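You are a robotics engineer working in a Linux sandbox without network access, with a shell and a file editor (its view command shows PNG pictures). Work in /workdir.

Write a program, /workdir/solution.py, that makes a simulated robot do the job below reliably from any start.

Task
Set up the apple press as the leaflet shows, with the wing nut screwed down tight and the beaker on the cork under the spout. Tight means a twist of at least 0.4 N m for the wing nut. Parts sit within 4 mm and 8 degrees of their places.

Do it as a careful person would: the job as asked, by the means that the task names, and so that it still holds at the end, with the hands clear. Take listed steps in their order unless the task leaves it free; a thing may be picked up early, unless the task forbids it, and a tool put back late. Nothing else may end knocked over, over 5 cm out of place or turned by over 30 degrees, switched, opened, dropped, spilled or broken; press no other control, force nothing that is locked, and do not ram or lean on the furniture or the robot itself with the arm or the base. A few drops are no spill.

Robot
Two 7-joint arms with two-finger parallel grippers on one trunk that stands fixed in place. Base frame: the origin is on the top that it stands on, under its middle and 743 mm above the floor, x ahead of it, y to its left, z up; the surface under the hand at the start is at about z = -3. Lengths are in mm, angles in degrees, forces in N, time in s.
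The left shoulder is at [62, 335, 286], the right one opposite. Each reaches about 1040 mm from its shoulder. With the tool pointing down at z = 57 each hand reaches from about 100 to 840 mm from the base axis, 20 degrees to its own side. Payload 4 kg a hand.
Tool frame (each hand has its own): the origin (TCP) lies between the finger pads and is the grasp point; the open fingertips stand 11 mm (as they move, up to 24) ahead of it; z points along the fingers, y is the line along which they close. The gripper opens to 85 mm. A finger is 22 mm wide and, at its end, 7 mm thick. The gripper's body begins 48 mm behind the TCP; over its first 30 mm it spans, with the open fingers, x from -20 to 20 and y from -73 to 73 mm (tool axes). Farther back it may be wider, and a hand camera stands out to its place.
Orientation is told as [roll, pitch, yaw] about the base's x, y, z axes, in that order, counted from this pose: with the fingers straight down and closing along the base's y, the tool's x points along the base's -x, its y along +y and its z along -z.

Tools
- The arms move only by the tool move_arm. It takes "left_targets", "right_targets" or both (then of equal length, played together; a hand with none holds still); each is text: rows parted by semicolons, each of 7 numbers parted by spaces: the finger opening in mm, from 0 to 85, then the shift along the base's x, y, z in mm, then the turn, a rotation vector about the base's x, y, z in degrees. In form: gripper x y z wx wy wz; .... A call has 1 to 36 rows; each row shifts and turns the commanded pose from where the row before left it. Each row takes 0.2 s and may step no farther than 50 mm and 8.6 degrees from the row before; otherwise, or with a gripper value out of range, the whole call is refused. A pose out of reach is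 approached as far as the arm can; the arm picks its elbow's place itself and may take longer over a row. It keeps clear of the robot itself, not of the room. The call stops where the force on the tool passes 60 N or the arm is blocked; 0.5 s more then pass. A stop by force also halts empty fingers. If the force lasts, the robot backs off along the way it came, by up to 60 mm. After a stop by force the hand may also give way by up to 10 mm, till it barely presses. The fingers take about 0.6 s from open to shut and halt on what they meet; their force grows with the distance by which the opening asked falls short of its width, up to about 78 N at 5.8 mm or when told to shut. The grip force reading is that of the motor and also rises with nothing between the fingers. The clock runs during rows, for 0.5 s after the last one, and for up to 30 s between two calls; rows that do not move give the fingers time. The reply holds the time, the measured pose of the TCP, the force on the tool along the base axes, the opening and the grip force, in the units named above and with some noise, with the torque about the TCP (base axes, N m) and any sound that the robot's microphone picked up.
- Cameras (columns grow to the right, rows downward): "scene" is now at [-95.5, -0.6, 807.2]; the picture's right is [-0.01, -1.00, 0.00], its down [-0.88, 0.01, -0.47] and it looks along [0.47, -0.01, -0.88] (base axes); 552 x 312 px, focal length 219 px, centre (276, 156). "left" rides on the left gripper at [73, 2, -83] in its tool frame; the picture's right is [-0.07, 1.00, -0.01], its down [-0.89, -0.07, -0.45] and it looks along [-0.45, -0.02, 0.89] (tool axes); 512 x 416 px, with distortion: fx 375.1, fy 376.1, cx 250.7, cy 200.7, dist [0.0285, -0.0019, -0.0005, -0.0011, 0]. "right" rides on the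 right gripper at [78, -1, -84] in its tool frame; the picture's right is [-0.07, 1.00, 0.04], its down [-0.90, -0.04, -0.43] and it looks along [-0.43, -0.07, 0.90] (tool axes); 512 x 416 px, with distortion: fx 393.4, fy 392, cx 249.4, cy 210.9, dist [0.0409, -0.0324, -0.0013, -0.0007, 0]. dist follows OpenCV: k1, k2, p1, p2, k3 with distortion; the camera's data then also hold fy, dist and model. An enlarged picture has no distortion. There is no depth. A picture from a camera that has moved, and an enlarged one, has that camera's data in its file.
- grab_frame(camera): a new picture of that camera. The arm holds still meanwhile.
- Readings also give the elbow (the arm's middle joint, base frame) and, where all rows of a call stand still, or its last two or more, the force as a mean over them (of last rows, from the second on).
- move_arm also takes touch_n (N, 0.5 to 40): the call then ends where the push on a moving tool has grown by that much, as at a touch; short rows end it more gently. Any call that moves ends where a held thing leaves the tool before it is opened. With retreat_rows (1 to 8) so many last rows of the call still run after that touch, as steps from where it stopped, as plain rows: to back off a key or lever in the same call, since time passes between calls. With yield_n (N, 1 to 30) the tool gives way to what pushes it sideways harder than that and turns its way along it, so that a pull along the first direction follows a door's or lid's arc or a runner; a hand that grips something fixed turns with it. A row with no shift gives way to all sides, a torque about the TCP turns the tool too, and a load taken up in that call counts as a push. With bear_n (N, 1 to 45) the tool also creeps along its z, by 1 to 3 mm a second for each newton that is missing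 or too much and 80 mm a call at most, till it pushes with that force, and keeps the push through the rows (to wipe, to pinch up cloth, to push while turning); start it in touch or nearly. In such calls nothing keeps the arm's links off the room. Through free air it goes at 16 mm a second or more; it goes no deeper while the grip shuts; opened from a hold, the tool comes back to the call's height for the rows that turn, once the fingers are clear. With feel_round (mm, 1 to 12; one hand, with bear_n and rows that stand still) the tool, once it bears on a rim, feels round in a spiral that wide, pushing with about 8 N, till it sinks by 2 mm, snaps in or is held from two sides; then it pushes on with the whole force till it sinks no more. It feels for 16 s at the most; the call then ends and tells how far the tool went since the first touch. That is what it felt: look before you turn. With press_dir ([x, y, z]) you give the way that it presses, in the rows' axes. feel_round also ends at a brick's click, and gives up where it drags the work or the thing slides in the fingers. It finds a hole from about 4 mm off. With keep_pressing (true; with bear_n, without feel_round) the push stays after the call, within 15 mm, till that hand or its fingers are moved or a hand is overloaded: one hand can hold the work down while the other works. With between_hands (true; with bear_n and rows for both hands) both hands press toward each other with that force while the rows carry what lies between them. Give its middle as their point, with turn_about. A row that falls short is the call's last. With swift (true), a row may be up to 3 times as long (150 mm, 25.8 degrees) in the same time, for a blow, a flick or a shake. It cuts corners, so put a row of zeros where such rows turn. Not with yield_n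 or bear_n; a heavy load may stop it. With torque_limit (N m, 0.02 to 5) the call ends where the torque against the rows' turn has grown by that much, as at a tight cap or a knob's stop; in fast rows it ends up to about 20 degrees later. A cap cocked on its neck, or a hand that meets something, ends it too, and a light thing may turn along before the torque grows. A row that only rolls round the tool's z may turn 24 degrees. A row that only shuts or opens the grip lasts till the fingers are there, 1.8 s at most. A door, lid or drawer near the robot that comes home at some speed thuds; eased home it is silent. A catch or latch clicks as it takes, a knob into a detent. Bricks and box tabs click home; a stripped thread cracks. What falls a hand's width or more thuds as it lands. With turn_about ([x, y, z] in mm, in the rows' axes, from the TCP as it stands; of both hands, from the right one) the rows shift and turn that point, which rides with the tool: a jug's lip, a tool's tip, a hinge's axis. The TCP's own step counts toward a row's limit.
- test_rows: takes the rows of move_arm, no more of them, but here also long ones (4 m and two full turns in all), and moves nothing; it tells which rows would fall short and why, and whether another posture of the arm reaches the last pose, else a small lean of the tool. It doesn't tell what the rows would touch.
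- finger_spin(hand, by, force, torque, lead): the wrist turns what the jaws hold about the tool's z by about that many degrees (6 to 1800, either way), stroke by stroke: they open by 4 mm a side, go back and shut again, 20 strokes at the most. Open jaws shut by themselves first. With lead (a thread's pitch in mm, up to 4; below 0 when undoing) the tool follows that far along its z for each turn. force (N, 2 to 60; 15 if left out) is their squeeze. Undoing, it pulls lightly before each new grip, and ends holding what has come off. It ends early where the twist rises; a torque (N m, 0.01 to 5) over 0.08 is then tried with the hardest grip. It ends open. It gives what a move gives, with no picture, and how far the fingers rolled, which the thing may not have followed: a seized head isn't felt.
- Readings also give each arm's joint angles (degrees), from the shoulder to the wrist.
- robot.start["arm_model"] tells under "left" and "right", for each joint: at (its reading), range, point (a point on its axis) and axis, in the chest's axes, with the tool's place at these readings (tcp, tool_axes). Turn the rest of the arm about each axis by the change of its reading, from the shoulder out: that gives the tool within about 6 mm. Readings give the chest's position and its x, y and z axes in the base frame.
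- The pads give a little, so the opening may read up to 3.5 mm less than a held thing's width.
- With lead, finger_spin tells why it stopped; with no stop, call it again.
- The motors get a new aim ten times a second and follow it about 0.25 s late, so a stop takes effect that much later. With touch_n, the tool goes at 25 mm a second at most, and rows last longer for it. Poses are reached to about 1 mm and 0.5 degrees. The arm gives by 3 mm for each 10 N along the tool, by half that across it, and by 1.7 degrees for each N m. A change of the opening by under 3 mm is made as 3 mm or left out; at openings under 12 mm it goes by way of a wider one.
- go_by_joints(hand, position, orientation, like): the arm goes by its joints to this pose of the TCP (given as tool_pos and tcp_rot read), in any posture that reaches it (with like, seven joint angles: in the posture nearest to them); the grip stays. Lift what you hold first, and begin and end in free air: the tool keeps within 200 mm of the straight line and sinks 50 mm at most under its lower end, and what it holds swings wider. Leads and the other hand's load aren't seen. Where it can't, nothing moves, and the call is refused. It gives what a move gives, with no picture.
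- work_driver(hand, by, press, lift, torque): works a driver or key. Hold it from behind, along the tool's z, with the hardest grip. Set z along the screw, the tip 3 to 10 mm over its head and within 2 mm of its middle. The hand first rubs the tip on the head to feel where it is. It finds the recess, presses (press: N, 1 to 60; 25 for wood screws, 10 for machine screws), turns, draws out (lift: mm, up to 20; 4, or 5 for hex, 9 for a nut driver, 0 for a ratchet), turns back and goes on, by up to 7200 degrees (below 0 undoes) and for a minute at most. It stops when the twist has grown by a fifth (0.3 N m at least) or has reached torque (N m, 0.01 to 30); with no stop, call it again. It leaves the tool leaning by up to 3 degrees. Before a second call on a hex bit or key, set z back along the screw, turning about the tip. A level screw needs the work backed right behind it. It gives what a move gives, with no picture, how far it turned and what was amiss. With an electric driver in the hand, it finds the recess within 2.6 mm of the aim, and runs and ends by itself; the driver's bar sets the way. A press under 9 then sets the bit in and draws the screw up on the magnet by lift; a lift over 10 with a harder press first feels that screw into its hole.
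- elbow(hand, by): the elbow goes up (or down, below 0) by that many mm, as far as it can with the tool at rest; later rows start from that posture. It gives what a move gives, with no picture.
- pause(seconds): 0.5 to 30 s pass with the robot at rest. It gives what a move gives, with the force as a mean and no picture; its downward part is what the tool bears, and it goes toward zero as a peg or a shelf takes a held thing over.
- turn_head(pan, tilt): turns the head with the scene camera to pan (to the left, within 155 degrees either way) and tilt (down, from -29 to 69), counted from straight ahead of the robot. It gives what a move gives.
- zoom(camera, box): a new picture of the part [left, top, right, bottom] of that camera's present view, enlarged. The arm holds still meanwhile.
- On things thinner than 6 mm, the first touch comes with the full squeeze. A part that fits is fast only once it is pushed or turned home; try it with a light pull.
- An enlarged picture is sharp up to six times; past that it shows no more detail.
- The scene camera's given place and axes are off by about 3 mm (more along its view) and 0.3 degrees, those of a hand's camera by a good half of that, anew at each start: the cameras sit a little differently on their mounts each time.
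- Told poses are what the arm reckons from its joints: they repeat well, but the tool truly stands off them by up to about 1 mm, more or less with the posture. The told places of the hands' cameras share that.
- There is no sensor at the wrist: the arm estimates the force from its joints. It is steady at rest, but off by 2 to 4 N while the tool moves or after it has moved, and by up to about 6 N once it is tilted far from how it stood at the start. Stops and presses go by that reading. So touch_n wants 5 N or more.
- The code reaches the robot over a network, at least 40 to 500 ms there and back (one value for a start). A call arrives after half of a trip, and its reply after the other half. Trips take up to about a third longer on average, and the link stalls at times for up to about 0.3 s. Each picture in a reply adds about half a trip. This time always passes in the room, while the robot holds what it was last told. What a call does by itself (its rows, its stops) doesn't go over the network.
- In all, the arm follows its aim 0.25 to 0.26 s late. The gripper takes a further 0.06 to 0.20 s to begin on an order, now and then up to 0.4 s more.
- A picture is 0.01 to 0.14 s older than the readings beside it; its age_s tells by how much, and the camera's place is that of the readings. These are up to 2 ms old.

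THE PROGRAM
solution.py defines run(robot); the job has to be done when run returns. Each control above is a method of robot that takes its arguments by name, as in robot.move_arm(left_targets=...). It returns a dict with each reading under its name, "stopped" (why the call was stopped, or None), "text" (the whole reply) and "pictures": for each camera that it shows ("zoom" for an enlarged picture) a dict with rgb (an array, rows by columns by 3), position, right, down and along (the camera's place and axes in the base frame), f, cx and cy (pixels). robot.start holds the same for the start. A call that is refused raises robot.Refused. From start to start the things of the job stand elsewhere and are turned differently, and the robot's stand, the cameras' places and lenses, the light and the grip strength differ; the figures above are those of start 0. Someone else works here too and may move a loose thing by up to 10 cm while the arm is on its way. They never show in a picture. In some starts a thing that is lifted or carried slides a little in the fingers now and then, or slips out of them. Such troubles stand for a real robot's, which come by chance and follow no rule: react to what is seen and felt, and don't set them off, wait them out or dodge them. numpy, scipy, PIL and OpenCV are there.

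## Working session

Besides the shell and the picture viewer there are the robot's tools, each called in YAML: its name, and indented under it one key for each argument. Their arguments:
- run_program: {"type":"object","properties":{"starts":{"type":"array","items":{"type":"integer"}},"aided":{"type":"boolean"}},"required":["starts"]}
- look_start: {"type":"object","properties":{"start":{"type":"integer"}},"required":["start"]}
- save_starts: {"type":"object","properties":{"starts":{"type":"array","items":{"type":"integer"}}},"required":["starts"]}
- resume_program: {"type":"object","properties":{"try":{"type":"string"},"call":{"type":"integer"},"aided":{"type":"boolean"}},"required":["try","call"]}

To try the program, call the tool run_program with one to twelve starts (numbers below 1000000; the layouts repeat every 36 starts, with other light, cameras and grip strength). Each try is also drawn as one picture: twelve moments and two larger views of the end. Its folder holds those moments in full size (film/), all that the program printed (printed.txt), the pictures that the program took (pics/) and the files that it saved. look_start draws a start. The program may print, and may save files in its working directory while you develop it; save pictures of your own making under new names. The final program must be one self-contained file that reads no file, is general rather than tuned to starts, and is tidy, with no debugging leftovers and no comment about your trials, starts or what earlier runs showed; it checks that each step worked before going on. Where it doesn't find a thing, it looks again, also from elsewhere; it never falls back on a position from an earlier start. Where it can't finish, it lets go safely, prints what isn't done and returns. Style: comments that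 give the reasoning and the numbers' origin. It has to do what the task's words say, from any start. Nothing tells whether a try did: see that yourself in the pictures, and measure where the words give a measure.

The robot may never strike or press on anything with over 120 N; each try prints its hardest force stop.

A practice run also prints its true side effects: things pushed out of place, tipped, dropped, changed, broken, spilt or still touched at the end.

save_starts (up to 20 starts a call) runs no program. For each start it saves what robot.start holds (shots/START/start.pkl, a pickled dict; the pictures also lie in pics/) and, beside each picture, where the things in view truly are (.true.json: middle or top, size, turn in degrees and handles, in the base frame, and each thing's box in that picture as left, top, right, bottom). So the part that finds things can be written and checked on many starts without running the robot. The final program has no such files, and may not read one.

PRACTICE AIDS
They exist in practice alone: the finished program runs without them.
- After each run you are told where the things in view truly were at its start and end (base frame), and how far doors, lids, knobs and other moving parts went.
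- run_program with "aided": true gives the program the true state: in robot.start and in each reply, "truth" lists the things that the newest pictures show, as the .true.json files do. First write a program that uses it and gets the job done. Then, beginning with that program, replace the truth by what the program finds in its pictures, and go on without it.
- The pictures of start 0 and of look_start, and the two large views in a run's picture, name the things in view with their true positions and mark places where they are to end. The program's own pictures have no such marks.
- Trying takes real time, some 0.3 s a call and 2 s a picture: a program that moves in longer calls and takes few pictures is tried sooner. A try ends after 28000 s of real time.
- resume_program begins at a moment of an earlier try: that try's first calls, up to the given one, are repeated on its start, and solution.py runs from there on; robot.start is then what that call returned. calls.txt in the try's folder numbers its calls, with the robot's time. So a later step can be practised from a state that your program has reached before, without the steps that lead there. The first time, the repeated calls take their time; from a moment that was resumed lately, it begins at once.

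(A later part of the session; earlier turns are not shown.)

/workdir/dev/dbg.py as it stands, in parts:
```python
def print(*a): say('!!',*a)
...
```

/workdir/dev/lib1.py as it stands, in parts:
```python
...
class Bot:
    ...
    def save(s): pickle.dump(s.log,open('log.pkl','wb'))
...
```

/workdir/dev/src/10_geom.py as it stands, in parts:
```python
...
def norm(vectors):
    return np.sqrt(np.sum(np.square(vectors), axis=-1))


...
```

run_program:
  starts: [730,731,751,753,754,755,720,725,736,741,745,748]

```text
start 730: the program ran to its end; ended at 1097 s after 416 calls; force stops 0; side effects: none; picture: runs/042_start730/film.png
truly, at the start (base frame, mm): drain board middle [467.0, 550.0, 4.0], turned 179.0 degrees; press basket middle [-3.0, 512.0, 27.0], turned 173.0 degrees; half-moon plate middle [61.0, 648.0, 5.0], turned -67.0 degrees; half-moon plate middle [456.0, 815.0, 5.0], turned -2.0 degrees; notched block middle [269.0, 47.0, 3.0], turned -81.0 degrees; notched block middle [282.0, 150.0, 3.0], turned -14.0 degrees; notched block middle [379.0, -9.0, 3.0], turned -58.0 degrees; notched block middle [111.0, 181.0, 3.0], turned -91.0 degrees; pressure plate middle [265.0, 729.0, 3.0], turned -32.0 degrees; enamel beaker middle [405.0, 83.0, 18.0], turned 55.0 degrees; wing nut middle [429.0, 270.0, 5.0], turned -90.0 degrees; press leaflet middle [610.0, 88.0, 125.0], turned -90.0 degrees
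truly, at the end (base frame, mm): drain board middle [224.0, 355.0, 85.0], turned 79.0 degrees; press basket middle [224.0, 355.0, 117.0], turned -142.0 degrees; half-moon plate middle [251.0, 357.0, 148.0], turned -86.0 degrees; half-moon plate middle [198.0, 352.0, 148.0], turned 94.0 degrees; notched block middle [249.0, 356.0, 182.0], turned -86.0 degrees; notched block middle [223.0, 378.0, 166.0], turned 5.0 degrees; notched block middle [199.0, 353.0, 182.0], turned -86.0 degrees; notched block middle [227.0, 331.0, 166.0], turned 4.0 degrees; pressure plate middle [224.0, 354.0, 202.0], turned -72.0 degrees; enamel beaker middle [232.0, 236.0, 32.0], turned -6.0 degrees; wing nut middle [224.0, 354.0, 224.0], turned 42.0 degrees
Trying again, as the half-moon is not where it was.
The press is set up.

start 731: the program ran to its end; ended at 1135 s after 411 calls; force stops 0; side effects: none; picture: runs/042_start731/film.png
truly, at the start (base frame, mm): drain board middle [340.0, 266.0, 10.0], turned -109.0 degrees; press basket middle [415.0, -216.0, 35.0], turned -128.0 degrees; half-moon plate middle [76.0, 144.0, 11.0], turned -95.0 degrees; half-moon plate middle [140.0, -9.0, 11.0], turned 72.0 degrees; notched block middle [766.0, -214.0, 9.0], turned -19.0 degrees; notched block middle [608.0, -144.0, 9.0], turned -51.0 degrees; notched block middle [924.0, 32.0, 9.0], turned 95.0 degrees; notched block middle [586.0, 149.0, 9.0], turned 87.0 degrees; pressure plate middle [234.0, -61.0, 9.0], turned 9.0 degrees; enamel beaker middle [727.0, -67.0, 25.0], turned -36.0 degrees; wing nut middle [714.0, 57.0, 11.0], turned 133.0 degrees
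truly, at the end (base frame, mm): drain board middle [478.0, -10.0, 95.0], turned -10.0 degrees; press basket middle [478.0, -8.0, 128.0], turned -131.0 degrees; half-moon plate middle [477.0, 18.0, 160.0], turned -1.0 degrees; half-moon plate middle [478.0, -37.0, 160.0], turned 180.0 degrees; notched block middle [477.0, 15.0, 195.0], turned 0.0 degrees; notched block middle [502.0, -9.0, 179.0], turned -90.0 degrees; notched block middle [477.0, -34.0, 195.0], turned 1.0 degrees; notched block middle [453.0, -8.0, 179.0], turned 90.0 degrees; pressure plate middle [477.0, -10.0, 216.0], turned -10.0 degrees; enamel beaker middle [600.0, -11.0, 40.0], turned 4.0 degrees; wing nut middle [477.0, -11.0, 239.0], turned 69.0 degrees
Trying again, as the half-moon is not where it was.
The press is set up.

start 751: the program ran to its end; ended at 1188 s after 445 calls; force stops 0; side effects: none; picture: runs/042_start751/film.png
truly, at the start (base frame, mm): drain board middle [363.0, 211.0, 6.0], turned -165.0 degrees; press basket middle [320.0, -278.0, 32.0], turned -173.0 degrees; half-moon plate middle [13.0, -119.0, 7.0], turned 80.0 degrees; half-moon plate middle [195.0, 22.0, 7.0], turned -131.0 degrees; notched block middle [506.0, 63.0, 5.0], turned 18.0 degrees; notched block middle [693.0, -299.0, 5.0], turned -114.0 degrees; notched block middle [650.0, 34.0, 5.0], turned -86.0 degrees; notched block middle [783.0, 13.0, 5.0], turned -155.0 degrees; pressure plate middle [270.0, -150.0, 5.0], turned -90.0 degrees; enamel beaker middle [778.0, -81.0, 22.0], turned 9.0 degrees; wing nut middle [906.0, -31.0, 7.0], turned -5.0 degrees
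truly, at the end (base frame, mm): drain board middle [441.0, -56.0, 93.0], turned 154.0 degrees; press basket middle [439.0, -57.0, 127.0], turned -177.0 degrees; half-moon plate middle [442.0, -29.0, 160.0], turned -2.0 degrees; half-moon plate middle [438.0, -84.0, 160.0], turned 178.0 degrees; notched block middle [466.0, -57.0, 179.0], turned -92.0 degrees; notched block middle [441.0, -30.0, 196.0], turned -2.0 degrees; notched block middle [414.0, -55.0, 179.0], turned -92.0 degrees; notched block middle [439.0, -81.0, 196.0], turned -2.0 degrees; pressure plate middle [440.0, -56.0, 217.0], turned -69.0 degrees; enamel beaker middle [565.0, -60.0, 37.0], turned -169.0 degrees; wing nut middle [439.0, -56.0, 240.0], turned -42.0 degrees
Trying again, as the half-moon is not where it was.
Trying again, as there is no room for the fingers beside the block.
The press is set up.

start 753: the program ran to its end; ended at 951 s after 380 calls; force stops 0; side effects: none; picture: runs/042_start753/film.png
truly, at the start (base frame, mm): drain board middle [463.0, -166.0, 1.0], turned -17.0 degrees; press basket middle [156.0, -115.0, 25.0], turned 149.0 degrees; half-moon plate middle [518.0, 104.0, 2.0], turned 135.0 degrees; half-moon plate middle [415.0, 70.0, 2.0], turned -121.0 degrees; notched block middle [237.0, -506.0, 0.0], turned -173.0 degrees; notched block middle [344.0, -480.0, 0.0], turned 74.0 degrees; notched block middle [446.0, -436.0, 0.0], turned -170.0 degrees; pressure plate middle [116.0, 56.0, 0.0], turned -32.0 degrees; enamel beaker middle [163.0, -327.0, 16.0], turned -44.0 degrees; wing nut middle [433.0, -338.0, 2.0], turned 158.0 degrees
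truly, at the end (base frame, mm): drain board middle [300.0, -182.0, 82.0], turned -2.0 degrees; press basket middle [302.0, -181.0, 113.0], turned -40.0 degrees; half-moon plate middle [275.0, -180.0, 144.0], turned 89.0 degrees; half-moon plate middle [328.0, -183.0, 144.0], turned -92.0 degrees; notched block middle [277.0, -178.0, 177.0], turned -92.0 degrees; notched block middle [323.0, -182.0, 177.0], turned -91.0 degrees; notched block middle [300.0, -204.0, 161.0], turned 177.0 degrees; notched block middle [302.0, -157.0, 161.0], turned -2.0 degrees; pressure plate middle [300.0, -181.0, 197.0], turned -92.0 degrees; enamel beaker middle [297.0, -297.0, 30.0], turned -65.0 degrees; wing nut middle [299.0, -182.0, 218.0], turned 28.0 degrees
The press is set up.

start 754: the program ran to its end; ended at 1038 s after 411 calls; force stops 0; side effects: none; picture: runs/042_start754/film.png
truly, at the start (base frame, mm): drain board middle [453.0, 425.0, 4.0], turned -11.0 degrees; press basket middle [49.0, 480.0, 30.0], turned 34.0 degrees; half-moon plate middle [439.0, 622.0, 5.0], turned 58.0 degrees; half-moon plate middle [445.0, 729.0, 5.0], turned 178.0 degrees; notched block middle [280.0, 51.0, 3.0], turned -49.0 degrees; notched block middle [252.0, -247.0, 3.0], turned 62.0 degrees; notched block middle [264.0, -35.0, 3.0], turned 4.0 degrees; notched block middle [396.0, 121.0, 3.0], turned 30.0 degrees; pressure plate middle [23.0, 661.0, 3.0], turned 70.0 degrees; enamel beaker middle [93.0, 223.0, 20.0], turned 168.0 degrees; wing nut middle [388.0, -150.0, 5.0], turned -90.0 degrees; press leaflet middle [591.0, -47.0, 135.0], turned -85.0 degrees
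truly, at the end (base frame, mm): drain board middle [280.0, 307.0, 91.0], turned -31.0 degrees; press basket middle [280.0, 308.0, 125.0], turned 16.0 degrees; half-moon plate middle [309.0, 308.0, 158.0], turned -87.0 degrees; half-moon plate middle [253.0, 305.0, 158.0], turned 93.0 degrees; notched block middle [280.0, 333.0, 177.0], turned 3.0 degrees; notched block middle [256.0, 306.0, 194.0], turned -87.0 degrees; notched block middle [306.0, 309.0, 194.0], turned 93.0 degrees; notched block middle [282.0, 281.0, 177.0], turned 3.0 degrees; pressure plate middle [280.0, 307.0, 215.0], turned -46.0 degrees; enamel beaker middle [289.0, 183.0, 35.0], turned 148.0 degrees; wing nut middle [279.0, 308.0, 238.0], turned -113.0 degrees
Trying again, as the left arm was stopped: stopped in row 25 (left hand): the held thing left the tool; the commanded pose is now the measured one.
Trying again, as the left arm was stopped: stopped in row 6 (left hand): the held thing left the tool; the commanded pose is now the measured one.
The press is set up.

start 755: the program ran to its end; ended at 923 s after 417 calls; force stops 0; side effects: none; picture: runs/042_start755/film.png
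truly, at the start (base frame, mm): drain board middle [719.0, 170.0, 4.0], turned 25.0 degrees; press basket middle [270.0, 344.0, 29.0], turned 51.0 degrees; half-moon plate middle [767.0, 383.0, 5.0], turned 133.0 degrees; half-moon plate middle [463.0, 469.0, 5.0], turned 132.0 degrees; notched block middle [181.0, -132.0, 3.0], turned -135.0 degrees; notched block middle [148.0, 151.0, 3.0], turned -36.0 degrees; notched block middle [308.0, 67.0, 3.0], turned 105.0 degrees; notched block middle [289.0, -78.0, 3.0], turned -21.0 degrees; pressure plate middle [578.0, 514.0, 3.0], turned 94.0 degrees; enamel beaker middle [460.0, 48.0, 20.0], turned -56.0 degrees; wing nut middle [168.0, 217.0, 5.0], turned -15.0 degrees; press leaflet middle [503.0, -191.0, 129.0], turned -129.0 degrees
truly, at the end (base frame, mm): drain board middle [446.0, 221.0, 91.0], turned 45.0 degrees; press basket middle [446.0, 219.0, 125.0], turned 52.0 degrees; half-moon plate middle [426.0, 240.0, 157.0], turned 45.0 degrees; half-moon plate middle [467.0, 200.0, 157.0], turned -134.0 degrees; notched block middle [429.0, 240.0, 193.0], turned -135.0 degrees; notched block middle [430.0, 203.0, 176.0], turned 135.0 degrees; notched block middle [465.0, 204.0, 193.0], turned 45.0 degrees; pressure plate middle [447.0, 222.0, 214.0], turned 55.0 degrees; enamel beaker middle [358.0, 133.0, 35.0], turned -76.0 degrees; wing nut middle [446.0, 222.0, 238.0], turned -41.0 degrees; press leaflet middle [503.0, -191.0, 129.0], turned -129.0 degrees
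Trying again, as the left arm was stopped: stopped in row 11 (left hand): the held thing left the tool; the commanded pose is now the measured one.
Trying again, as the left arm was stopped: stopped in row 9 (left hand): the held thing left the tool; the commanded pose is now the measured one.
The press is set up.

start 720: the program ran to its end; ended at 827 s after 366 calls; force stops 0; side effects: none; picture: runs/042_start720/film.png
truly, at the start (base frame, mm): drain board middle [597.0, 175.0, 8.0], turned 111.0 degrees; press basket middle [119.0, 182.0, 31.0], turned -167.0 degrees; half-moon plate middle [199.0, 383.0, 9.0], turned 119.0 degrees; half-moon plate middle [509.0, -394.0, 9.0], turned -71.0 degrees; notched block middle [523.0, -70.0, 7.0], turned 60.0 degrees; notched block middle [412.0, -494.0, 7.0], turned 150.0 degrees; notched block middle [380.0, -287.0, 7.0], turned -16.0 degrees; notched block middle [393.0, 277.0, 7.0], turned 60.0 degrees; pressure plate middle [354.0, 140.0, 7.0], turned -100.0 degrees; enamel beaker middle [458.0, 59.0, 22.0], turned 61.0 degrees; wing nut middle [300.0, -200.0, 9.0], turned 180.0 degrees
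truly, at the end (base frame, mm): drain board middle [343.0, -4.0, 86.0], turned 71.0 degrees; press basket middle [344.0, -4.0, 116.0], turned 115.0 degrees; half-moon plate middle [318.0, -7.0, 145.0], turned 95.0 degrees; half-moon plate middle [369.0, -1.0, 145.0], turned -84.0 degrees; notched block middle [346.0, -28.0, 162.0], turned 6.0 degrees; notched block middle [320.0, -6.0, 177.0], turned 96.0 degrees; notched block middle [341.0, 18.0, 162.0], turned 6.0 degrees; notched block middle [365.0, -2.0, 177.0], turned 96.0 degrees; pressure plate middle [342.0, -5.0, 196.0], turned -115.0 degrees; enamel beaker middle [354.0, -117.0, 35.0], turned -99.0 degrees; wing nut middle [342.0, -4.0, 217.0], turned 21.0 degrees
The press is set up.

start 725: the program ran to its end; ended at 944 s after 365 calls; force stops 0; side effects: none; picture: runs/042_start725/film.png
truly, at the start (base frame, mm): drain board middle [489.0, 227.0, 6.0], turned -145.0 degrees; press basket middle [483.0, 34.0, 30.0], turned -11.0 degrees; half-moon plate middle [80.0, 207.0, 7.0], turned -162.0 degrees; half-moon plate middle [476.0, 405.0, 7.0], turned -56.0 degrees; notched block middle [255.0, -313.0, 5.0], turned 147.0 degrees; notched block middle [443.0, -362.0, 5.0], turned 170.0 degrees; notched block middle [140.0, -119.0, 5.0], turned 136.0 degrees; notched block middle [199.0, -416.0, 5.0], turned -94.0 degrees; pressure plate middle [251.0, 273.0, 5.0], turned 127.0 degrees; enamel beaker middle [508.0, -101.0, 21.0], turned -82.0 degrees; wing nut middle [60.0, -206.0, 7.0], turned 139.0 degrees
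truly, at the end (base frame, mm): drain board middle [315.0, -15.0, 88.0], turned -165.0 degrees; press basket middle [314.0, -14.0, 120.0], turned -9.0 degrees; half-moon plate middle [287.0, -14.0, 152.0], turned 88.0 degrees; half-moon plate middle [341.0, -16.0, 152.0], turned -92.0 degrees; notched block middle [315.0, 8.0, 170.0], turned 178.0 degrees; notched block middle [339.0, -16.0, 186.0], turned -92.0 degrees; notched block middle [313.0, -39.0, 170.0], turned 178.0 degrees; notched block middle [291.0, -15.0, 186.0], turned -92.0 degrees; pressure plate middle [315.0, -15.0, 206.0], turned 107.0 degrees; enamel beaker middle [312.0, -135.0, 35.0], turned 118.0 degrees; wing nut middle [316.0, -15.0, 228.0], turned 42.0 degrees; press leaflet middle [664.0, -363.0, 135.0], turned -88.0 degrees
Trying again, as the basket is not where it was.
The press is set up.

start 736: the program ran to its end; ended at 918 s after 377 calls; force stops 0; side effects: none; picture: runs/042_start736/film.png
truly, at the start (base frame, mm): drain board middle [474.0, 74.0, 4.0], turned 143.0 degrees; press basket middle [578.0, 309.0, 27.0], turned 23.0 degrees; half-moon plate middle [408.0, -302.0, 5.0], turned 165.0 degrees; half-moon plate middle [358.0, 285.0, 5.0], turned -66.0 degrees; notched block middle [177.0, 56.0, 3.0], turned -43.0 degrees; notched block middle [303.0, -455.0, 3.0], turned 54.0 degrees; notched block middle [456.0, -437.0, 3.0], turned -79.0 degrees; notched block middle [192.0, -340.0, 3.0], turned -74.0 degrees; pressure plate middle [211.0, 315.0, 3.0], turned 62.0 degrees; enamel beaker middle [195.0, -190.0, 18.0], turned 16.0 degrees; wing nut middle [454.0, 491.0, 5.0], turned -108.0 degrees
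truly, at the end (base frame, mm): drain board middle [318.0, 40.0, 83.0], turned 103.0 degrees; press basket middle [318.0, 41.0, 114.0], turned 20.0 degrees; half-moon plate middle [291.0, 39.0, 144.0], turned 92.0 degrees; half-moon plate middle [343.0, 41.0, 144.0], turned -88.0 degrees; notched block middle [296.0, 41.0, 177.0], turned 93.0 degrees; notched block middle [317.0, 17.0, 162.0], turned -178.0 degrees; pressure plate middle [318.0, 39.0, 196.0], turned 62.0 degrees; enamel beaker middle [323.0, -76.0, 32.0], turned 96.0 degrees; wing nut middle [318.0, 39.0, 218.0], turned 60.0 degrees; press leaflet middle [623.0, -348.0, 134.0], turned -86.0 degrees
Trying again, as the block is not where it was.
The press is set up.

start 741: the program ran to its end; ended at 945 s after 408 calls; force stops 0; side effects: none; picture: runs/042_start741/film.png
truly, at the start (base frame, mm): drain board middle [539.0, 80.0, 11.0], turned -153.0 degrees; press basket middle [177.0, 133.0, 36.0], turned -65.0 degrees; half-moon plate middle [351.0, 169.0, 12.0], turned 155.0 degrees; half-moon plate middle [291.0, 318.0, 12.0], turned -66.0 degrees; notched block middle [421.0, -217.0, 10.0], turned -75.0 degrees; notched block middle [336.0, -529.0, 10.0], turned -88.0 degrees; notched block middle [348.0, -364.0, 10.0], turned -93.0 degrees; notched block middle [473.0, -387.0, 10.0], turned 153.0 degrees; pressure plate middle [458.0, 381.0, 10.0], turned -69.0 degrees; enamel beaker middle [331.0, -238.0, 27.0], turned -19.0 degrees; wing nut middle [213.0, -256.0, 12.0], turned 41.0 degrees
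truly, at the end (base frame, mm): drain board middle [304.0, -25.0, 96.0], turned 167.0 degrees; press basket middle [303.0, -24.0, 129.0], turned -72.0 degrees; half-moon plate middle [275.0, -22.0, 161.0], turned 86.0 degrees; half-moon plate middle [330.0, -26.0, 161.0], turned -94.0 degrees; notched block middle [301.0, -49.0, 179.0], turned -4.0 degrees; notched block middle [279.0, -23.0, 196.0], turned -94.0 degrees; notched block middle [304.0, -1.0, 179.0], turned -4.0 degrees; notched block middle [328.0, -27.0, 195.0], turned 86.0 degrees; pressure plate middle [303.0, -25.0, 216.0], turned -149.0 degrees; enamel beaker middle [295.0, -147.0, 41.0], turned -120.0 degrees; wing nut middle [303.0, -25.0, 239.0], turned -73.0 degrees; press leaflet middle [640.0, -313.0, 127.0], turned -93.0 degrees
Trying again, as the block is not where it was.
The press is set up.

start 745: the program ran to its end; ended at 824 s after 363 calls; force stops 0; side effects: none; picture: runs/042_start745/film.png
truly, at the start (base frame, mm): drain board middle [587.0, 145.0, 7.0], turned 175.0 degrees; press basket middle [227.0, 219.0, 30.0], turned -160.0 degrees; half-moon plate middle [381.0, -134.0, 8.0], turned -154.0 degrees; half-moon plate middle [553.0, 399.0, 8.0], turned 126.0 degrees; notched block middle [479.0, -21.0, 6.0], turned -161.0 degrees; notched block middle [34.0, -120.0, 6.0], turned -70.0 degrees; notched block middle [187.0, -205.0, 6.0], turned 5.0 degrees; notched block middle [423.0, -289.0, 6.0], turned -41.0 degrees; pressure plate middle [407.0, 520.0, 6.0], turned -139.0 degrees; enamel beaker middle [295.0, -274.0, 21.0], turned 39.0 degrees; wing nut middle [188.0, 352.0, 8.0], turned 47.0 degrees
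truly, at the end (base frame, mm): drain board middle [301.0, 51.0, 84.0], turned 156.0 degrees; press basket middle [301.0, 50.0, 114.0], turned -165.0 degrees; half-moon plate middle [327.0, 48.0, 143.0], turned -92.0 degrees; half-moon plate middle [276.0, 51.0, 143.0], turned 88.0 degrees; notched block middle [299.0, 26.0, 160.0], turned 177.0 degrees; notched block middle [278.0, 50.0, 175.0], turned -92.0 degrees; pressure plate middle [301.0, 50.0, 194.0], turned 141.0 degrees; enamel beaker middle [296.0, -62.0, 34.0], turned 120.0 degrees; wing nut middle [300.0, 50.0, 214.0], turned 29.0 degrees
The press is set up.

start 748: the program ran to its end; ended at 798 s after 375 calls; force stops 0; side effects: none; picture: runs/042_start748/film.png
truly, at the start (base frame, mm): drain board middle [508.0, 144.0, 5.0], turned 48.0 degrees; press basket middle [175.0, 153.0, 28.0], turned 109.0 degrees; half-moon plate middle [186.0, 300.0, 6.0], turned 92.0 degrees; half-moon plate middle [297.0, 224.0, 6.0], turned -90.0 degrees; notched block middle [327.0, -321.0, 4.0], turned 78.0 degrees; notched block middle [471.0, -250.0, 4.0], turned 56.0 degrees; notched block middle [308.0, -409.0, 4.0], turned -142.0 degrees; pressure plate middle [460.0, 405.0, 4.0], turned 160.0 degrees; enamel beaker middle [447.0, -57.0, 19.0], turned -55.0 degrees; wing nut middle [448.0, -372.0, 6.0], turned -125.0 degrees; press leaflet middle [660.0, -294.0, 121.0], turned -85.0 degrees
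truly, at the end (base frame, mm): drain board middle [318.0, -9.0, 83.0], turned 48.0 degrees; press basket middle [318.0, -8.0, 113.0], turned 108.0 degrees; half-moon plate middle [292.0, -7.0, 143.0], turned 87.0 degrees; half-moon plate middle [343.0, -9.0, 143.0], turned -94.0 degrees; notched block middle [316.0, -31.0, 160.0], turned 179.0 degrees; notched block middle [295.0, -9.0, 175.0], turned -92.0 degrees; pressure plate middle [318.0, -9.0, 194.0], turned 121.0 degrees; enamel beaker middle [315.0, -120.0, 33.0], turned -54.0 degrees; wing nut middle [317.0, -9.0, 215.0], turned 122.0 degrees; press leaflet middle [660.0, -294.0, 121.0], turned -85.0 degrees
The press is set up.
```

```bash
cd /workdir; ls runs/042_start754; ls runs/042_start754/film | head -20; tail -5 runs/042_start754/calls.txt | cut -c1-300; cat dev/sm.py | head -60
```

```text
calls.txt
film
film.png
pics
printed.txt
solution.py
00_0s.png
01_38s.png
02_81s.png
03_106s.png
04_180s.png
05_235s.png
06_326s.png
07_427s.png
08_602s.png
09_752s.png
10_975s.png
11_1038s.png
407 1029.4 s move_arm
408 1031.0 s move_arm
409 1033.7 s move_arm
410 1034.1 s zoom
411 1037.9 s go_by_joints
# summary of runs: troubles, slides, end errors (aided)
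import sys,glob,pickle,re,numpy as np
np.set_printoptions(suppress=True,precision=1,linewidth=170)
for d in sorted(glob.glob('/workdir/runs/%s_*'%sys.argv[1]),key=lambda d:int(d.split('start')[1])):
    try: T=open(d+'/say.txt').read().split('\n')
    except OSError: print(d,'no say'); continue
    L=pickle.load(open(d+'/log.pkl','rb')); out=[]; call=0; kind=''; first=0
    grip=max(max(c[2].get('left_grip_force',0),c[2].get('right_grip_force',0)) for c in L['calls'])
    for l in T:
        m=re.match(r'  #(\d+)',l)
        if m: call=m[1]
        if l.startswith('>take'): kind=l[6:9]; first=1
        if l.startswith('!!') or 'Error' in l or 'REFUSED' in l and 0: out.append('\n   %s %s'%(call,l.replace('!! Trying again, as ','').replace('; the commanded pose is now the measured one','')[:130]))
        if l.startswith('>hold'):
            x=np.array(re.search(r'x \[(.*?)\]',l)[1].split(),float)
            if np.linalg.norm(x[:3])>3 or np.linalg.norm(x[3:])>6: out.append('slide@%s %s %.0fmm/%.0fd%s'%(call,kind,np.linalg.norm(x[:3]),np.linalg.norm(x[3:]),'L'*first))
            first=0
    end=[c[2]['time'] for c in L['calls'] if 'time' in c[2]][-1]
    print(d.split('_')[1],'DONE' if '>DONE' in T else 'FAILED','calls',len(L['calls']),'t %.0f'%end,'grip %.0f'%grip,[l[1:14] for l in T if l.startswith('>tight')],' '.join(out[:14]),'...%d'%len(out) if len(out)>14 else '')
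```

View /workdir/runs/042_start754/film.png

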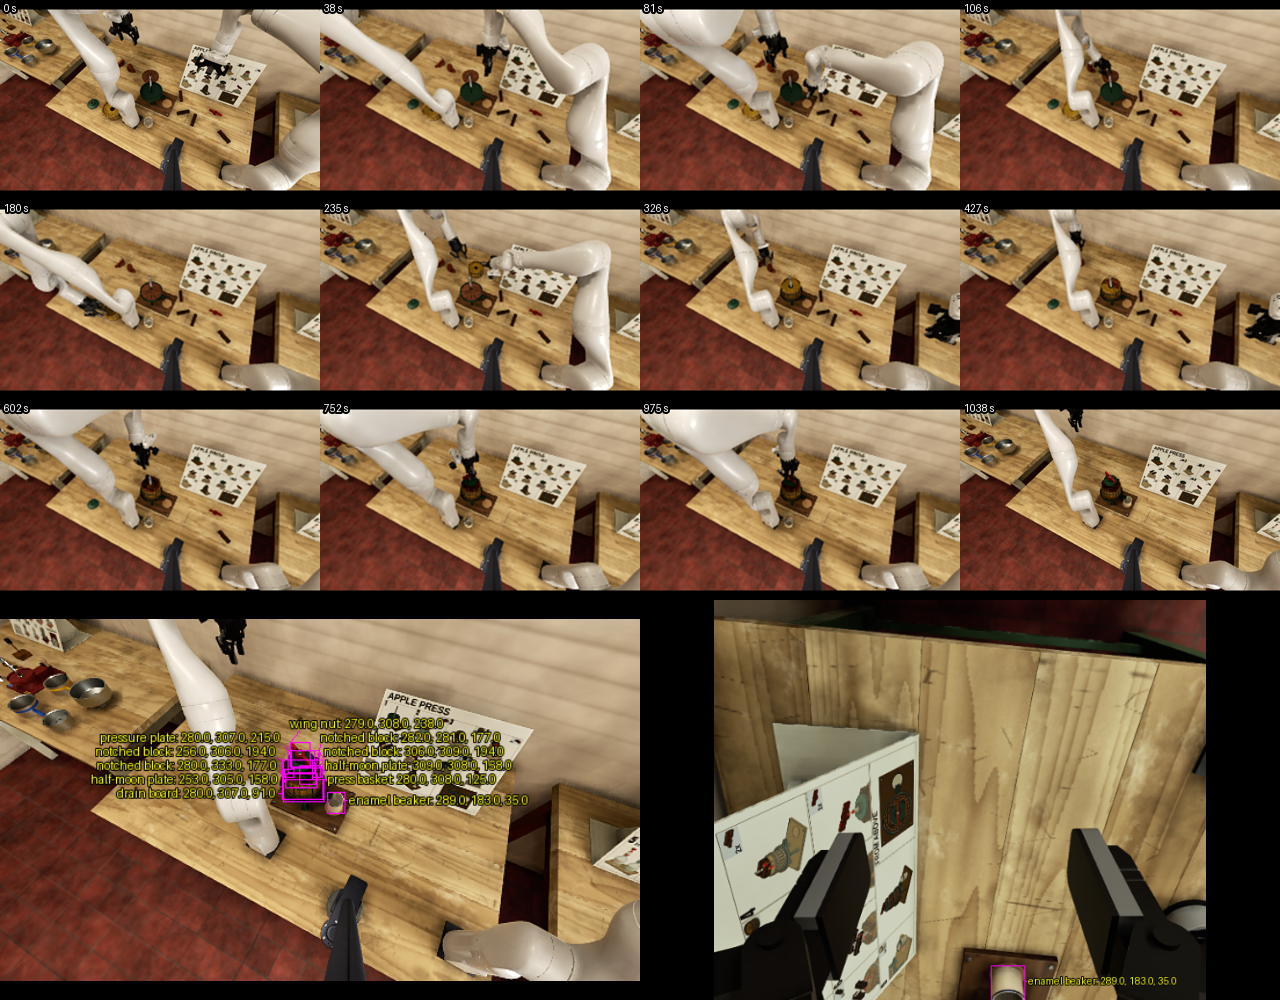

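View /workdir/runs/042_start755/film.png

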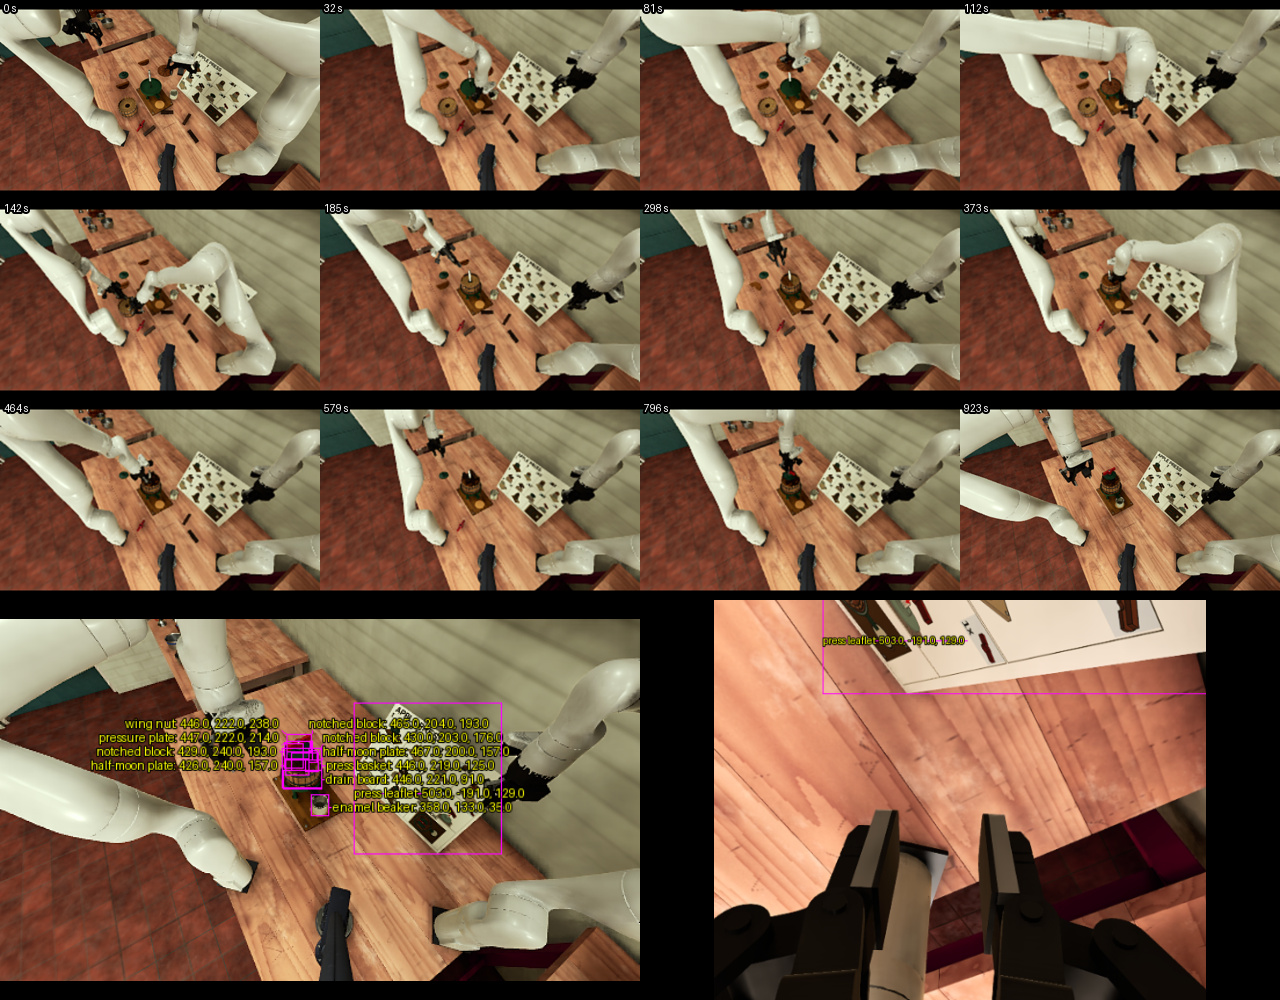

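```bash
cd /workdir; cmp solution.py runs/042_start754/solution.py && echo "same file as was run"; cut -c1-200 runs/042_start754/printed.txt; ls runs/042_start754/pics | wc -l; ls runs/042_start754/pics | tail -12; ls runs/042_start736/pics | tail -30 | tr '\n' ' '; grep -n -E "^CORK_X|CORK_X," solution.py | head -3; ls shots | tr '\n' ' '
```

```text
same file as was run
Trying again, as the left arm was stopped: stopped in row 25 (left hand): the held thing left the tool; the commanded pose is now the measured one.
Trying again, as the left arm was stopped: stopped in row 6 (left hand): the held thing left the tool; the commanded pose is now the measured one.
The press is set up.
222
437_zoom.json
437_zoom.png
443_zoom.json
443_zoom.png
445_zoom.json
445_zoom.png
450_zoom.json
450_zoom.png
452_zoom.json
452_zoom.png
460_zoom.json
460_zoom.png
297_zoom.json 297_zoom.png 304_zoom.json 304_zoom.png 308_zoom.json 308_zoom.png 310_zoom.json 310_zoom.png 315_zoom.json 315_zoom.png 318_zoom.json 318_zoom.png 323_zoom.json 323_zoom.png 326_zoom.json 326_zoom.png 328_zoom.json 328_zoom.png 403_zoom.json 403_zoom.png 407_zoom.json 407_zoom.png 409_zoom.json 409_zoom.png 415_zoom.json 415_zoom.png 417_zoom.json 417_zoom.png 424_zoom.json 424_zoom.png 218:CORK_X, CORK_TOP = 118, 13
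222:              Tube(0, 33, 12.7, CORK_TOP, centre=(CORK_X, 0)),
2455:           ("beaker", [(CORK_X, 0, CORK_TOP, 0)])]
0 1 10 1000 1001 1002 1003 1004 1005 1006 1007 1008 1009 11 12 13 14 15 16 17 18 19 2 20 21 22 23 24 25 26 27 28 29 3 30 31 32 33 34 35 36 37 38 39 4 46 47 5 6 7 72 73 8 82 83 9 
```

```bash
cd /workdir/dev; cat > end42.py <<'EOF'
import numpy as np
from scipy.optimize import least_squares
# true end poses as told by run 042: kind x y z yaw
T={
730:"d 224 355 85 0;k 224 355 117 0;h 251 357 148 -86;h 198 352 148 94;u 249 356 182 -86;l 223 378 166 5;u 199 353 182 -86;l 227 331 166 4;p 224 354 202 0;b 232 236 32 0;n 224 354 224 0",
731:"d 478 -10 95 0;k 478 -8 128 0;h 477 18 160 -1;h 478 -37 160 180;u 477 15 195 0;l 502 -9 179 -90;u 477 -34 195 1;l 453 -8 179 90;p 477 -10 216 0;b 600 -11 40 0;n 477 -11 239 0",
751:"d 441 -56 93 0;k 439 -57 127 0;h 442 -29 160 -2;h 438 -84 160 178;l 466 -57 179 -92;u 441 -30 196 -2;l 414 -55 179 -92;u 439 -81 196 -2;p 440 -56 217 0;b 565 -60 37 0;n 439 -56 240 0",
753:"d 300 -182 82 0;k 302 -181 113 0;h 275 -180 144 89;h 328 -183 144 -92;u 277 -178 177 -92;u 323 -182 177 -91;l 300 -204 161 177;l 302 -157 161 -2;p 300 -181 197 0;b 297 -297 30 0;n 299 -182 218 0",
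754:"d 280 307 91 0;k 280 308 125 0;h 309 308 158 -87;h 253 305 158 93;l 280 333 177 3;u 256 306 194 -87;u 306 309 194 93;l 282 281 177 3;p 280 307 215 0;b 289 183 35 0;n 279 308 238 0",
755:"d 446 221 91 0;k 446 219 125 0;h 426 240 157 45;h 467 200 157 -134;u 429 240 193 -135;l 430 203 176 135;u 465 204 193 45;p 447 222 214 0;b 358 133 35 0;n 446 222 238 0",
720:"d 343 -4 86 0;k 344 -4 116 0;h 318 -7 145 95;h 369 -1 145 -84;l 346 -28 162 6;u 320 -6 177 96;l 341 18 162 6;u 365 -2 177 96;p 342 -5 196 0;b 354 -117 35 0;n 342 -4 217 0",
725:"d 315 -15 88 0;k 314 -14 120 0;h 287 -14 152 88;h 341 -16 152 -92;l 315 8 170 178;u 339 -16 186 -92;l 313 -39 170 178;u 291 -15 186 -92;p 315 -15 206 0;b 312 -135 35 0;n 316 -15 228 0",
736:"d 318 40 83 0;k 318 41 114 0;h 291 39 144 92;h 343 41 144 -88;u 296 41 177 93;l 317 17 162 -178;p 318 39 196 0;b 323 -76 32 0;n 318 39 218 0",
741:"d 304 -25 96 0;k 303 -24 129 0;h 275 -22 161 86;h 330 -26 161 -94;l 301 -49 179 -4;u 279 -23 196 -94;l 304 -1 179 -4;u 328 -27 195 86;p 303 -25 216 0;b 295 -147 41 0;n 303 -25 239 0",
745:"d 301 51 84 0;k 301 50 114 0;h 327 48 143 -92;h 276 51 143 88;l 299 26 160 177;u 278 50 175 -92;p 301 50 194 0;b 296 -62 34 0;n 300 50 214 0",
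748:"d 318 -9 83 0;k 318 -8 113 0;h 292 -7 143 87;h 343 -9 143 -94;l 316 -31 160 179;u 295 -9 175 -92;p 318 -9 194 0;b 315 -120 33 0;n 317 -9 215 0"}
S=dict(d=[(0,0,93)],k=[(0,0,125)],h=[(0,27,156),(0,-27,156)],l=[(24,0,174),(-24,0,174)],u=[(0,24,190),(0,-24,190)],p=[(0,0,210)],n=[(0,0,232)],b=[(118,0,39)])
for st,t in T.items():
    P=[(r.split()[0],np.array(r.split()[1:],float)) for r in t.split(';')]
    g=dict(P); ax=(g['n'][:2]+g['p'][:2]+g['d'][:2])/3
    def res(x):
        c,s=np.cos(x[0]),np.sin(x[0]); R=np.array([[c,-s,0],[s,c,0],[0,0,1]])
        return np.array([min((p[:3]-(R@np.array(q)*x[1]+[*ax,x[2]]) for q in S[k]),key=np.linalg.norm) for k,p in P])
    d=g['b'][:2]-ax
    x=least_squares(lambda x:res(x).ravel(),[np.arctan2(d[1],d[0]),1,-5]).x
    e=np.linalg.norm(res(x),axis=1); i=e.argmax()
    a=max(abs((p[3]-np.degrees(x[0])-(90 if k=='l' else 0)+90)%180-90) for k,p in P if k in 'hlu')
    print(st,'listed',len(P),'s %.3f'%x[1],'worst %.1f mm (%s)'%(e[i],P[i][0]),'worst turn %.1f'%a,'nut gap %.1f'%(g['n'][2]-g['p'][2]-22*x[1]))
EOF
python3 end42.py
python3 - <<'EOF'
import glob
from PIL import Image, ImageDraw
ds=sorted(glob.glob('/workdir/runs/042_*'))
M=Image.new('RGB',(4*320,3*300))
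for i,d in enumerate(ds):
    im=Image.open(sorted(glob.glob(d+'/pics/*_zoom.png'))[-1]).convert('RGB'); im.thumbnail((320,300))
    ImageDraw.Draw(im).text((4,4),d[-3:],fill='yellow'); M.paste(im,(i%4*320,i//4*300))
M.save('/workdir/dev/end42_beakers.png')
EOF
```

```text
730 listed 11 s 0.999 worst 1.4 mm (l) worst turn 1.0 nut gap 0.0
731 listed 11 s 1.033 worst 2.4 mm (k) worst turn 1.2 nut gap 0.3
751 listed 11 s 1.056 worst 1.8 mm (h) worst turn 0.1 nut gap -0.2
753 listed 11 s 0.977 worst 3.0 mm (u) worst turn 1.2 nut gap -0.5
754 listed 11 s 1.055 worst 2.1 mm (l) worst turn 1.0 nut gap -0.2
755 listed 10 s 1.054 worst 2.7 mm (k) worst turn 0.7 nut gap 0.8
720 listed 11 s 0.948 worst 1.7 mm (k) worst turn 0.9 nut gap 0.2
725 listed 11 s 1.007 worst 1.8 mm (k) worst turn 0.3 nut gap -0.1
736 listed 9 s 0.967 worst 2.8 mm (u) worst turn 0.9 nut gap 0.7
741 listed 11 s 1.028 worst 1.4 mm (h) worst turn 0.0 nut gap 0.4
745 listed 9 s 0.942 worst 1.9 mm (l) worst turn 0.6 nut gap -0.7
748 listed 9 s 0.943 worst 1.3 mm (h) worst turn 2.5 nut gap 0.2
```

View /workdir/dev/end42_beakers.png

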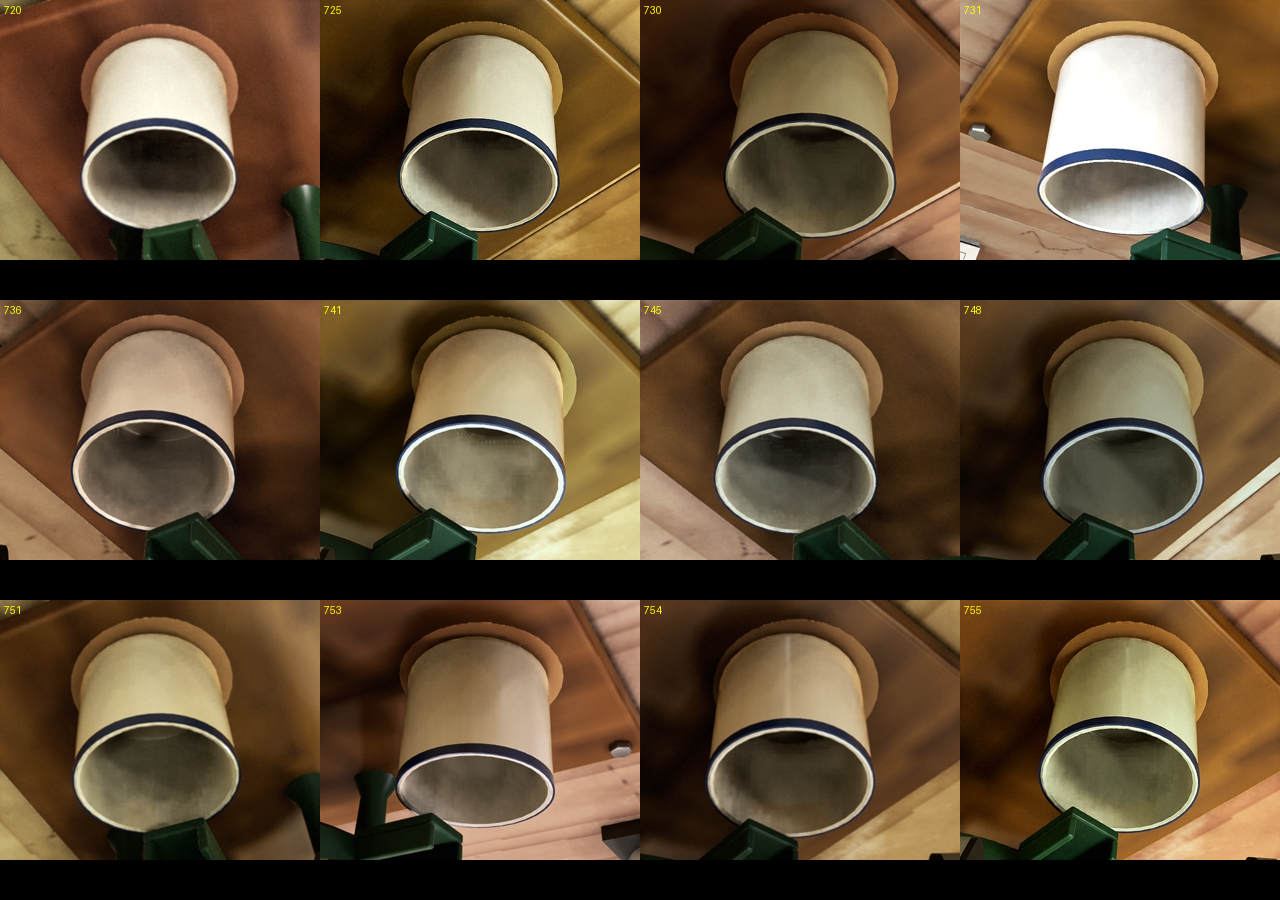

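```bash
cd /workdir; python3 - <<'EOF'
import glob
from PIL import Image, ImageDraw
# the tries whose end list leaves out blocks hidden under the plate: the program's pictures around that step
M=Image.new('RGB',(8*200,4*2*165))
for r,s in enumerate((755,736,745,748)):
    fs=sorted(glob.glob('runs/042_start%d/pics/*_zoom.png'%s))[-27:-11]
    for i,f in enumerate(fs):
        im=Image.open(f).convert('RGB'); im.thumbnail((200,165))
        ImageDraw.Draw(im).text((4,4),'%d/%s'%(s,f.split('/')[-1][:3]),fill='yellow'); M.paste(im,(i%8*200,(2*r+i//8)*165))
M.save('dev/end42_blocks.png')
EOF
grep -n -i -E "#.*\b(trial|start [0-9]|run [0-9]|earlier run|TODO|XXX|debug)" solution.py; grep -n -E "^(import|from) " solution.py
```

```text
16:import collections
17:import contextlib
18:import copy
19:import functools
20:import itertools
21:import operator
23:import cv2
24:import numpy as np
25:from scipy import ndimage, signal
26:from scipy.sparse.csgraph import dijkstra
27:from scipy.spatial.distance import cdist
28:from scipy.spatial.transform import Rotation
```

View /workdir/dev/end42_blocks.png

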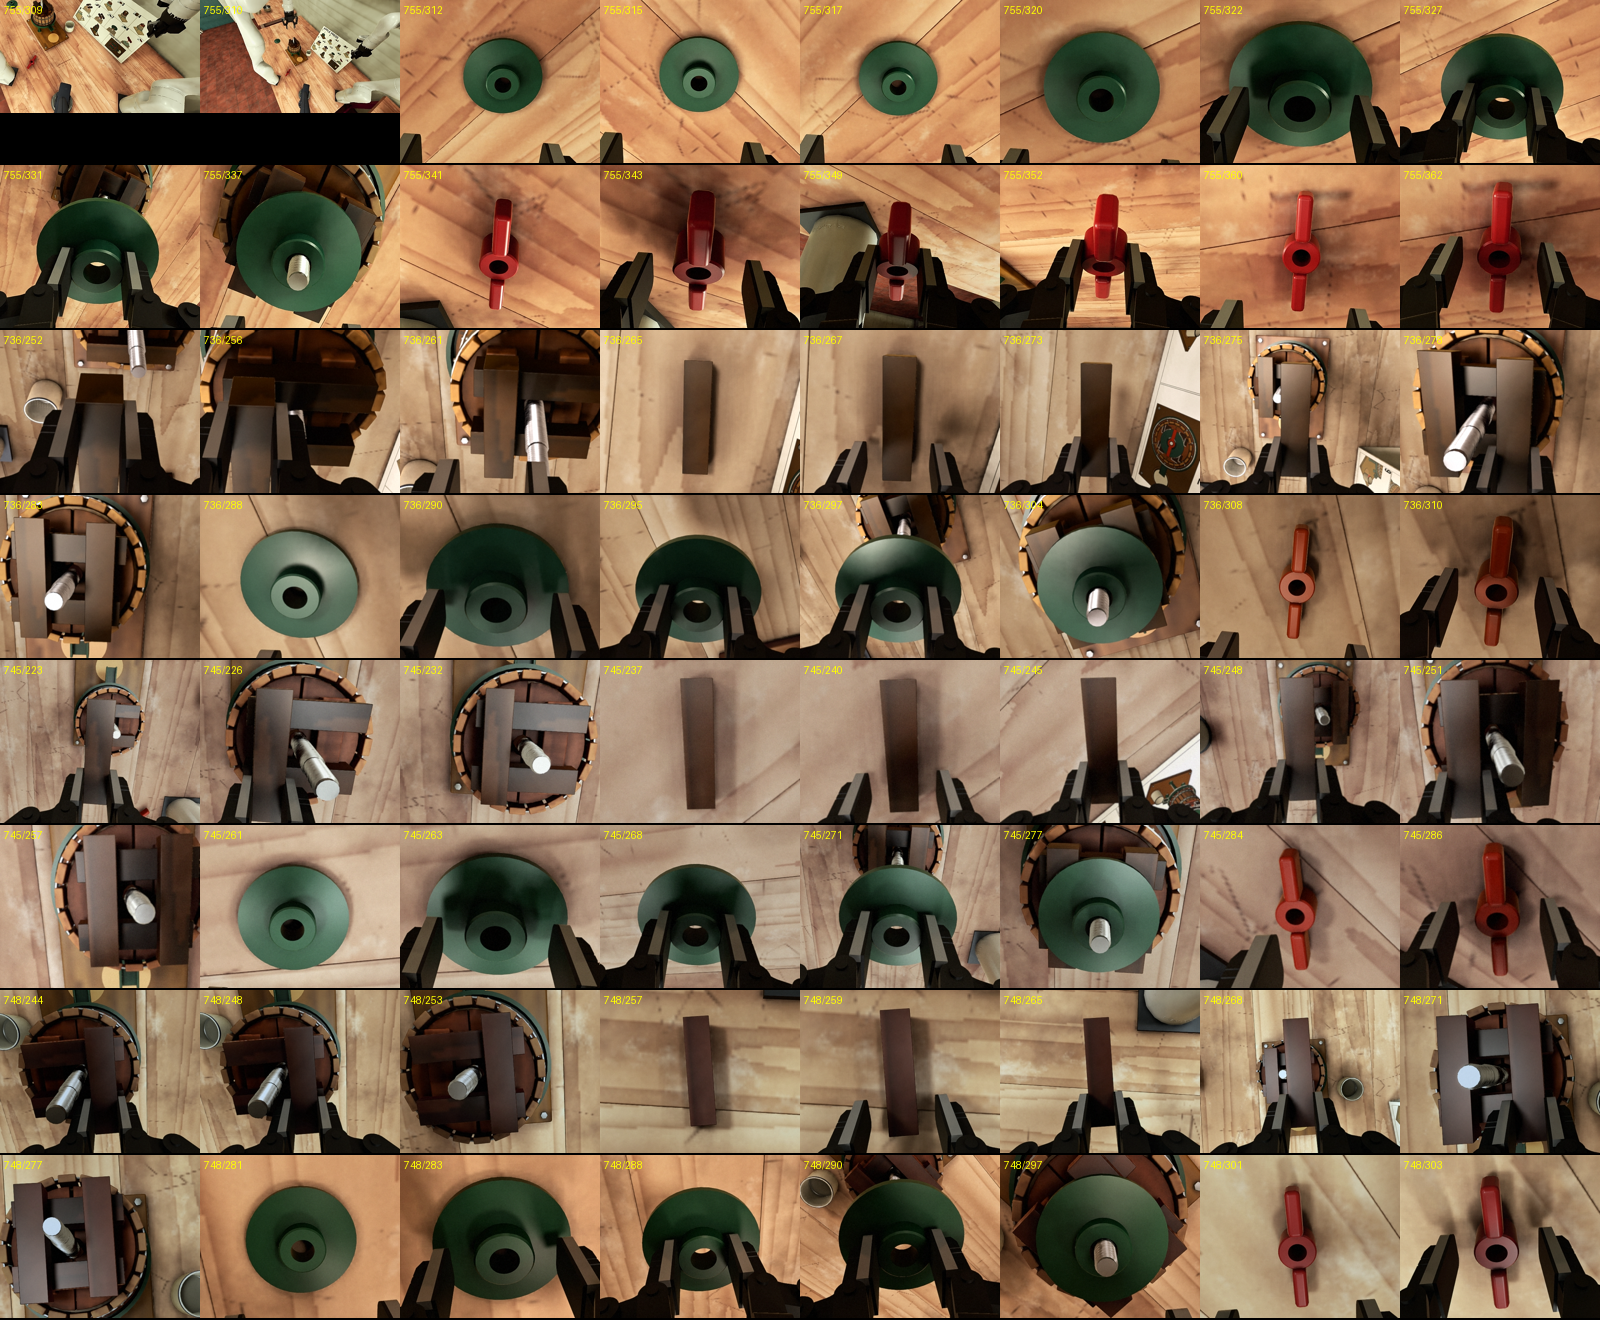

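```bash
cd /workdir; python3 - <<'EOF'
import glob
from PIL import Image, ImageDraw
fs=sorted(glob.glob('runs/042_start755/pics/*_zoom.png'))[-42:-27]
M=Image.new('RGB',(5*280,3*230))
for i,f in enumerate(fs):
    im=Image.open(f).convert('RGB'); im.thumbnail((280,230))
    ImageDraw.Draw(im).text((4,4),f.split('/')[-1][:3],fill='yellow'); M.paste(im,(i%5*280,i//5*230))
M.save('dev/end42_755.png')
EOF
cmp solution.py runs/042_start748/solution.py && echo "solution.py is the file that was run"
```

```text
solution.py is the file that was run
```

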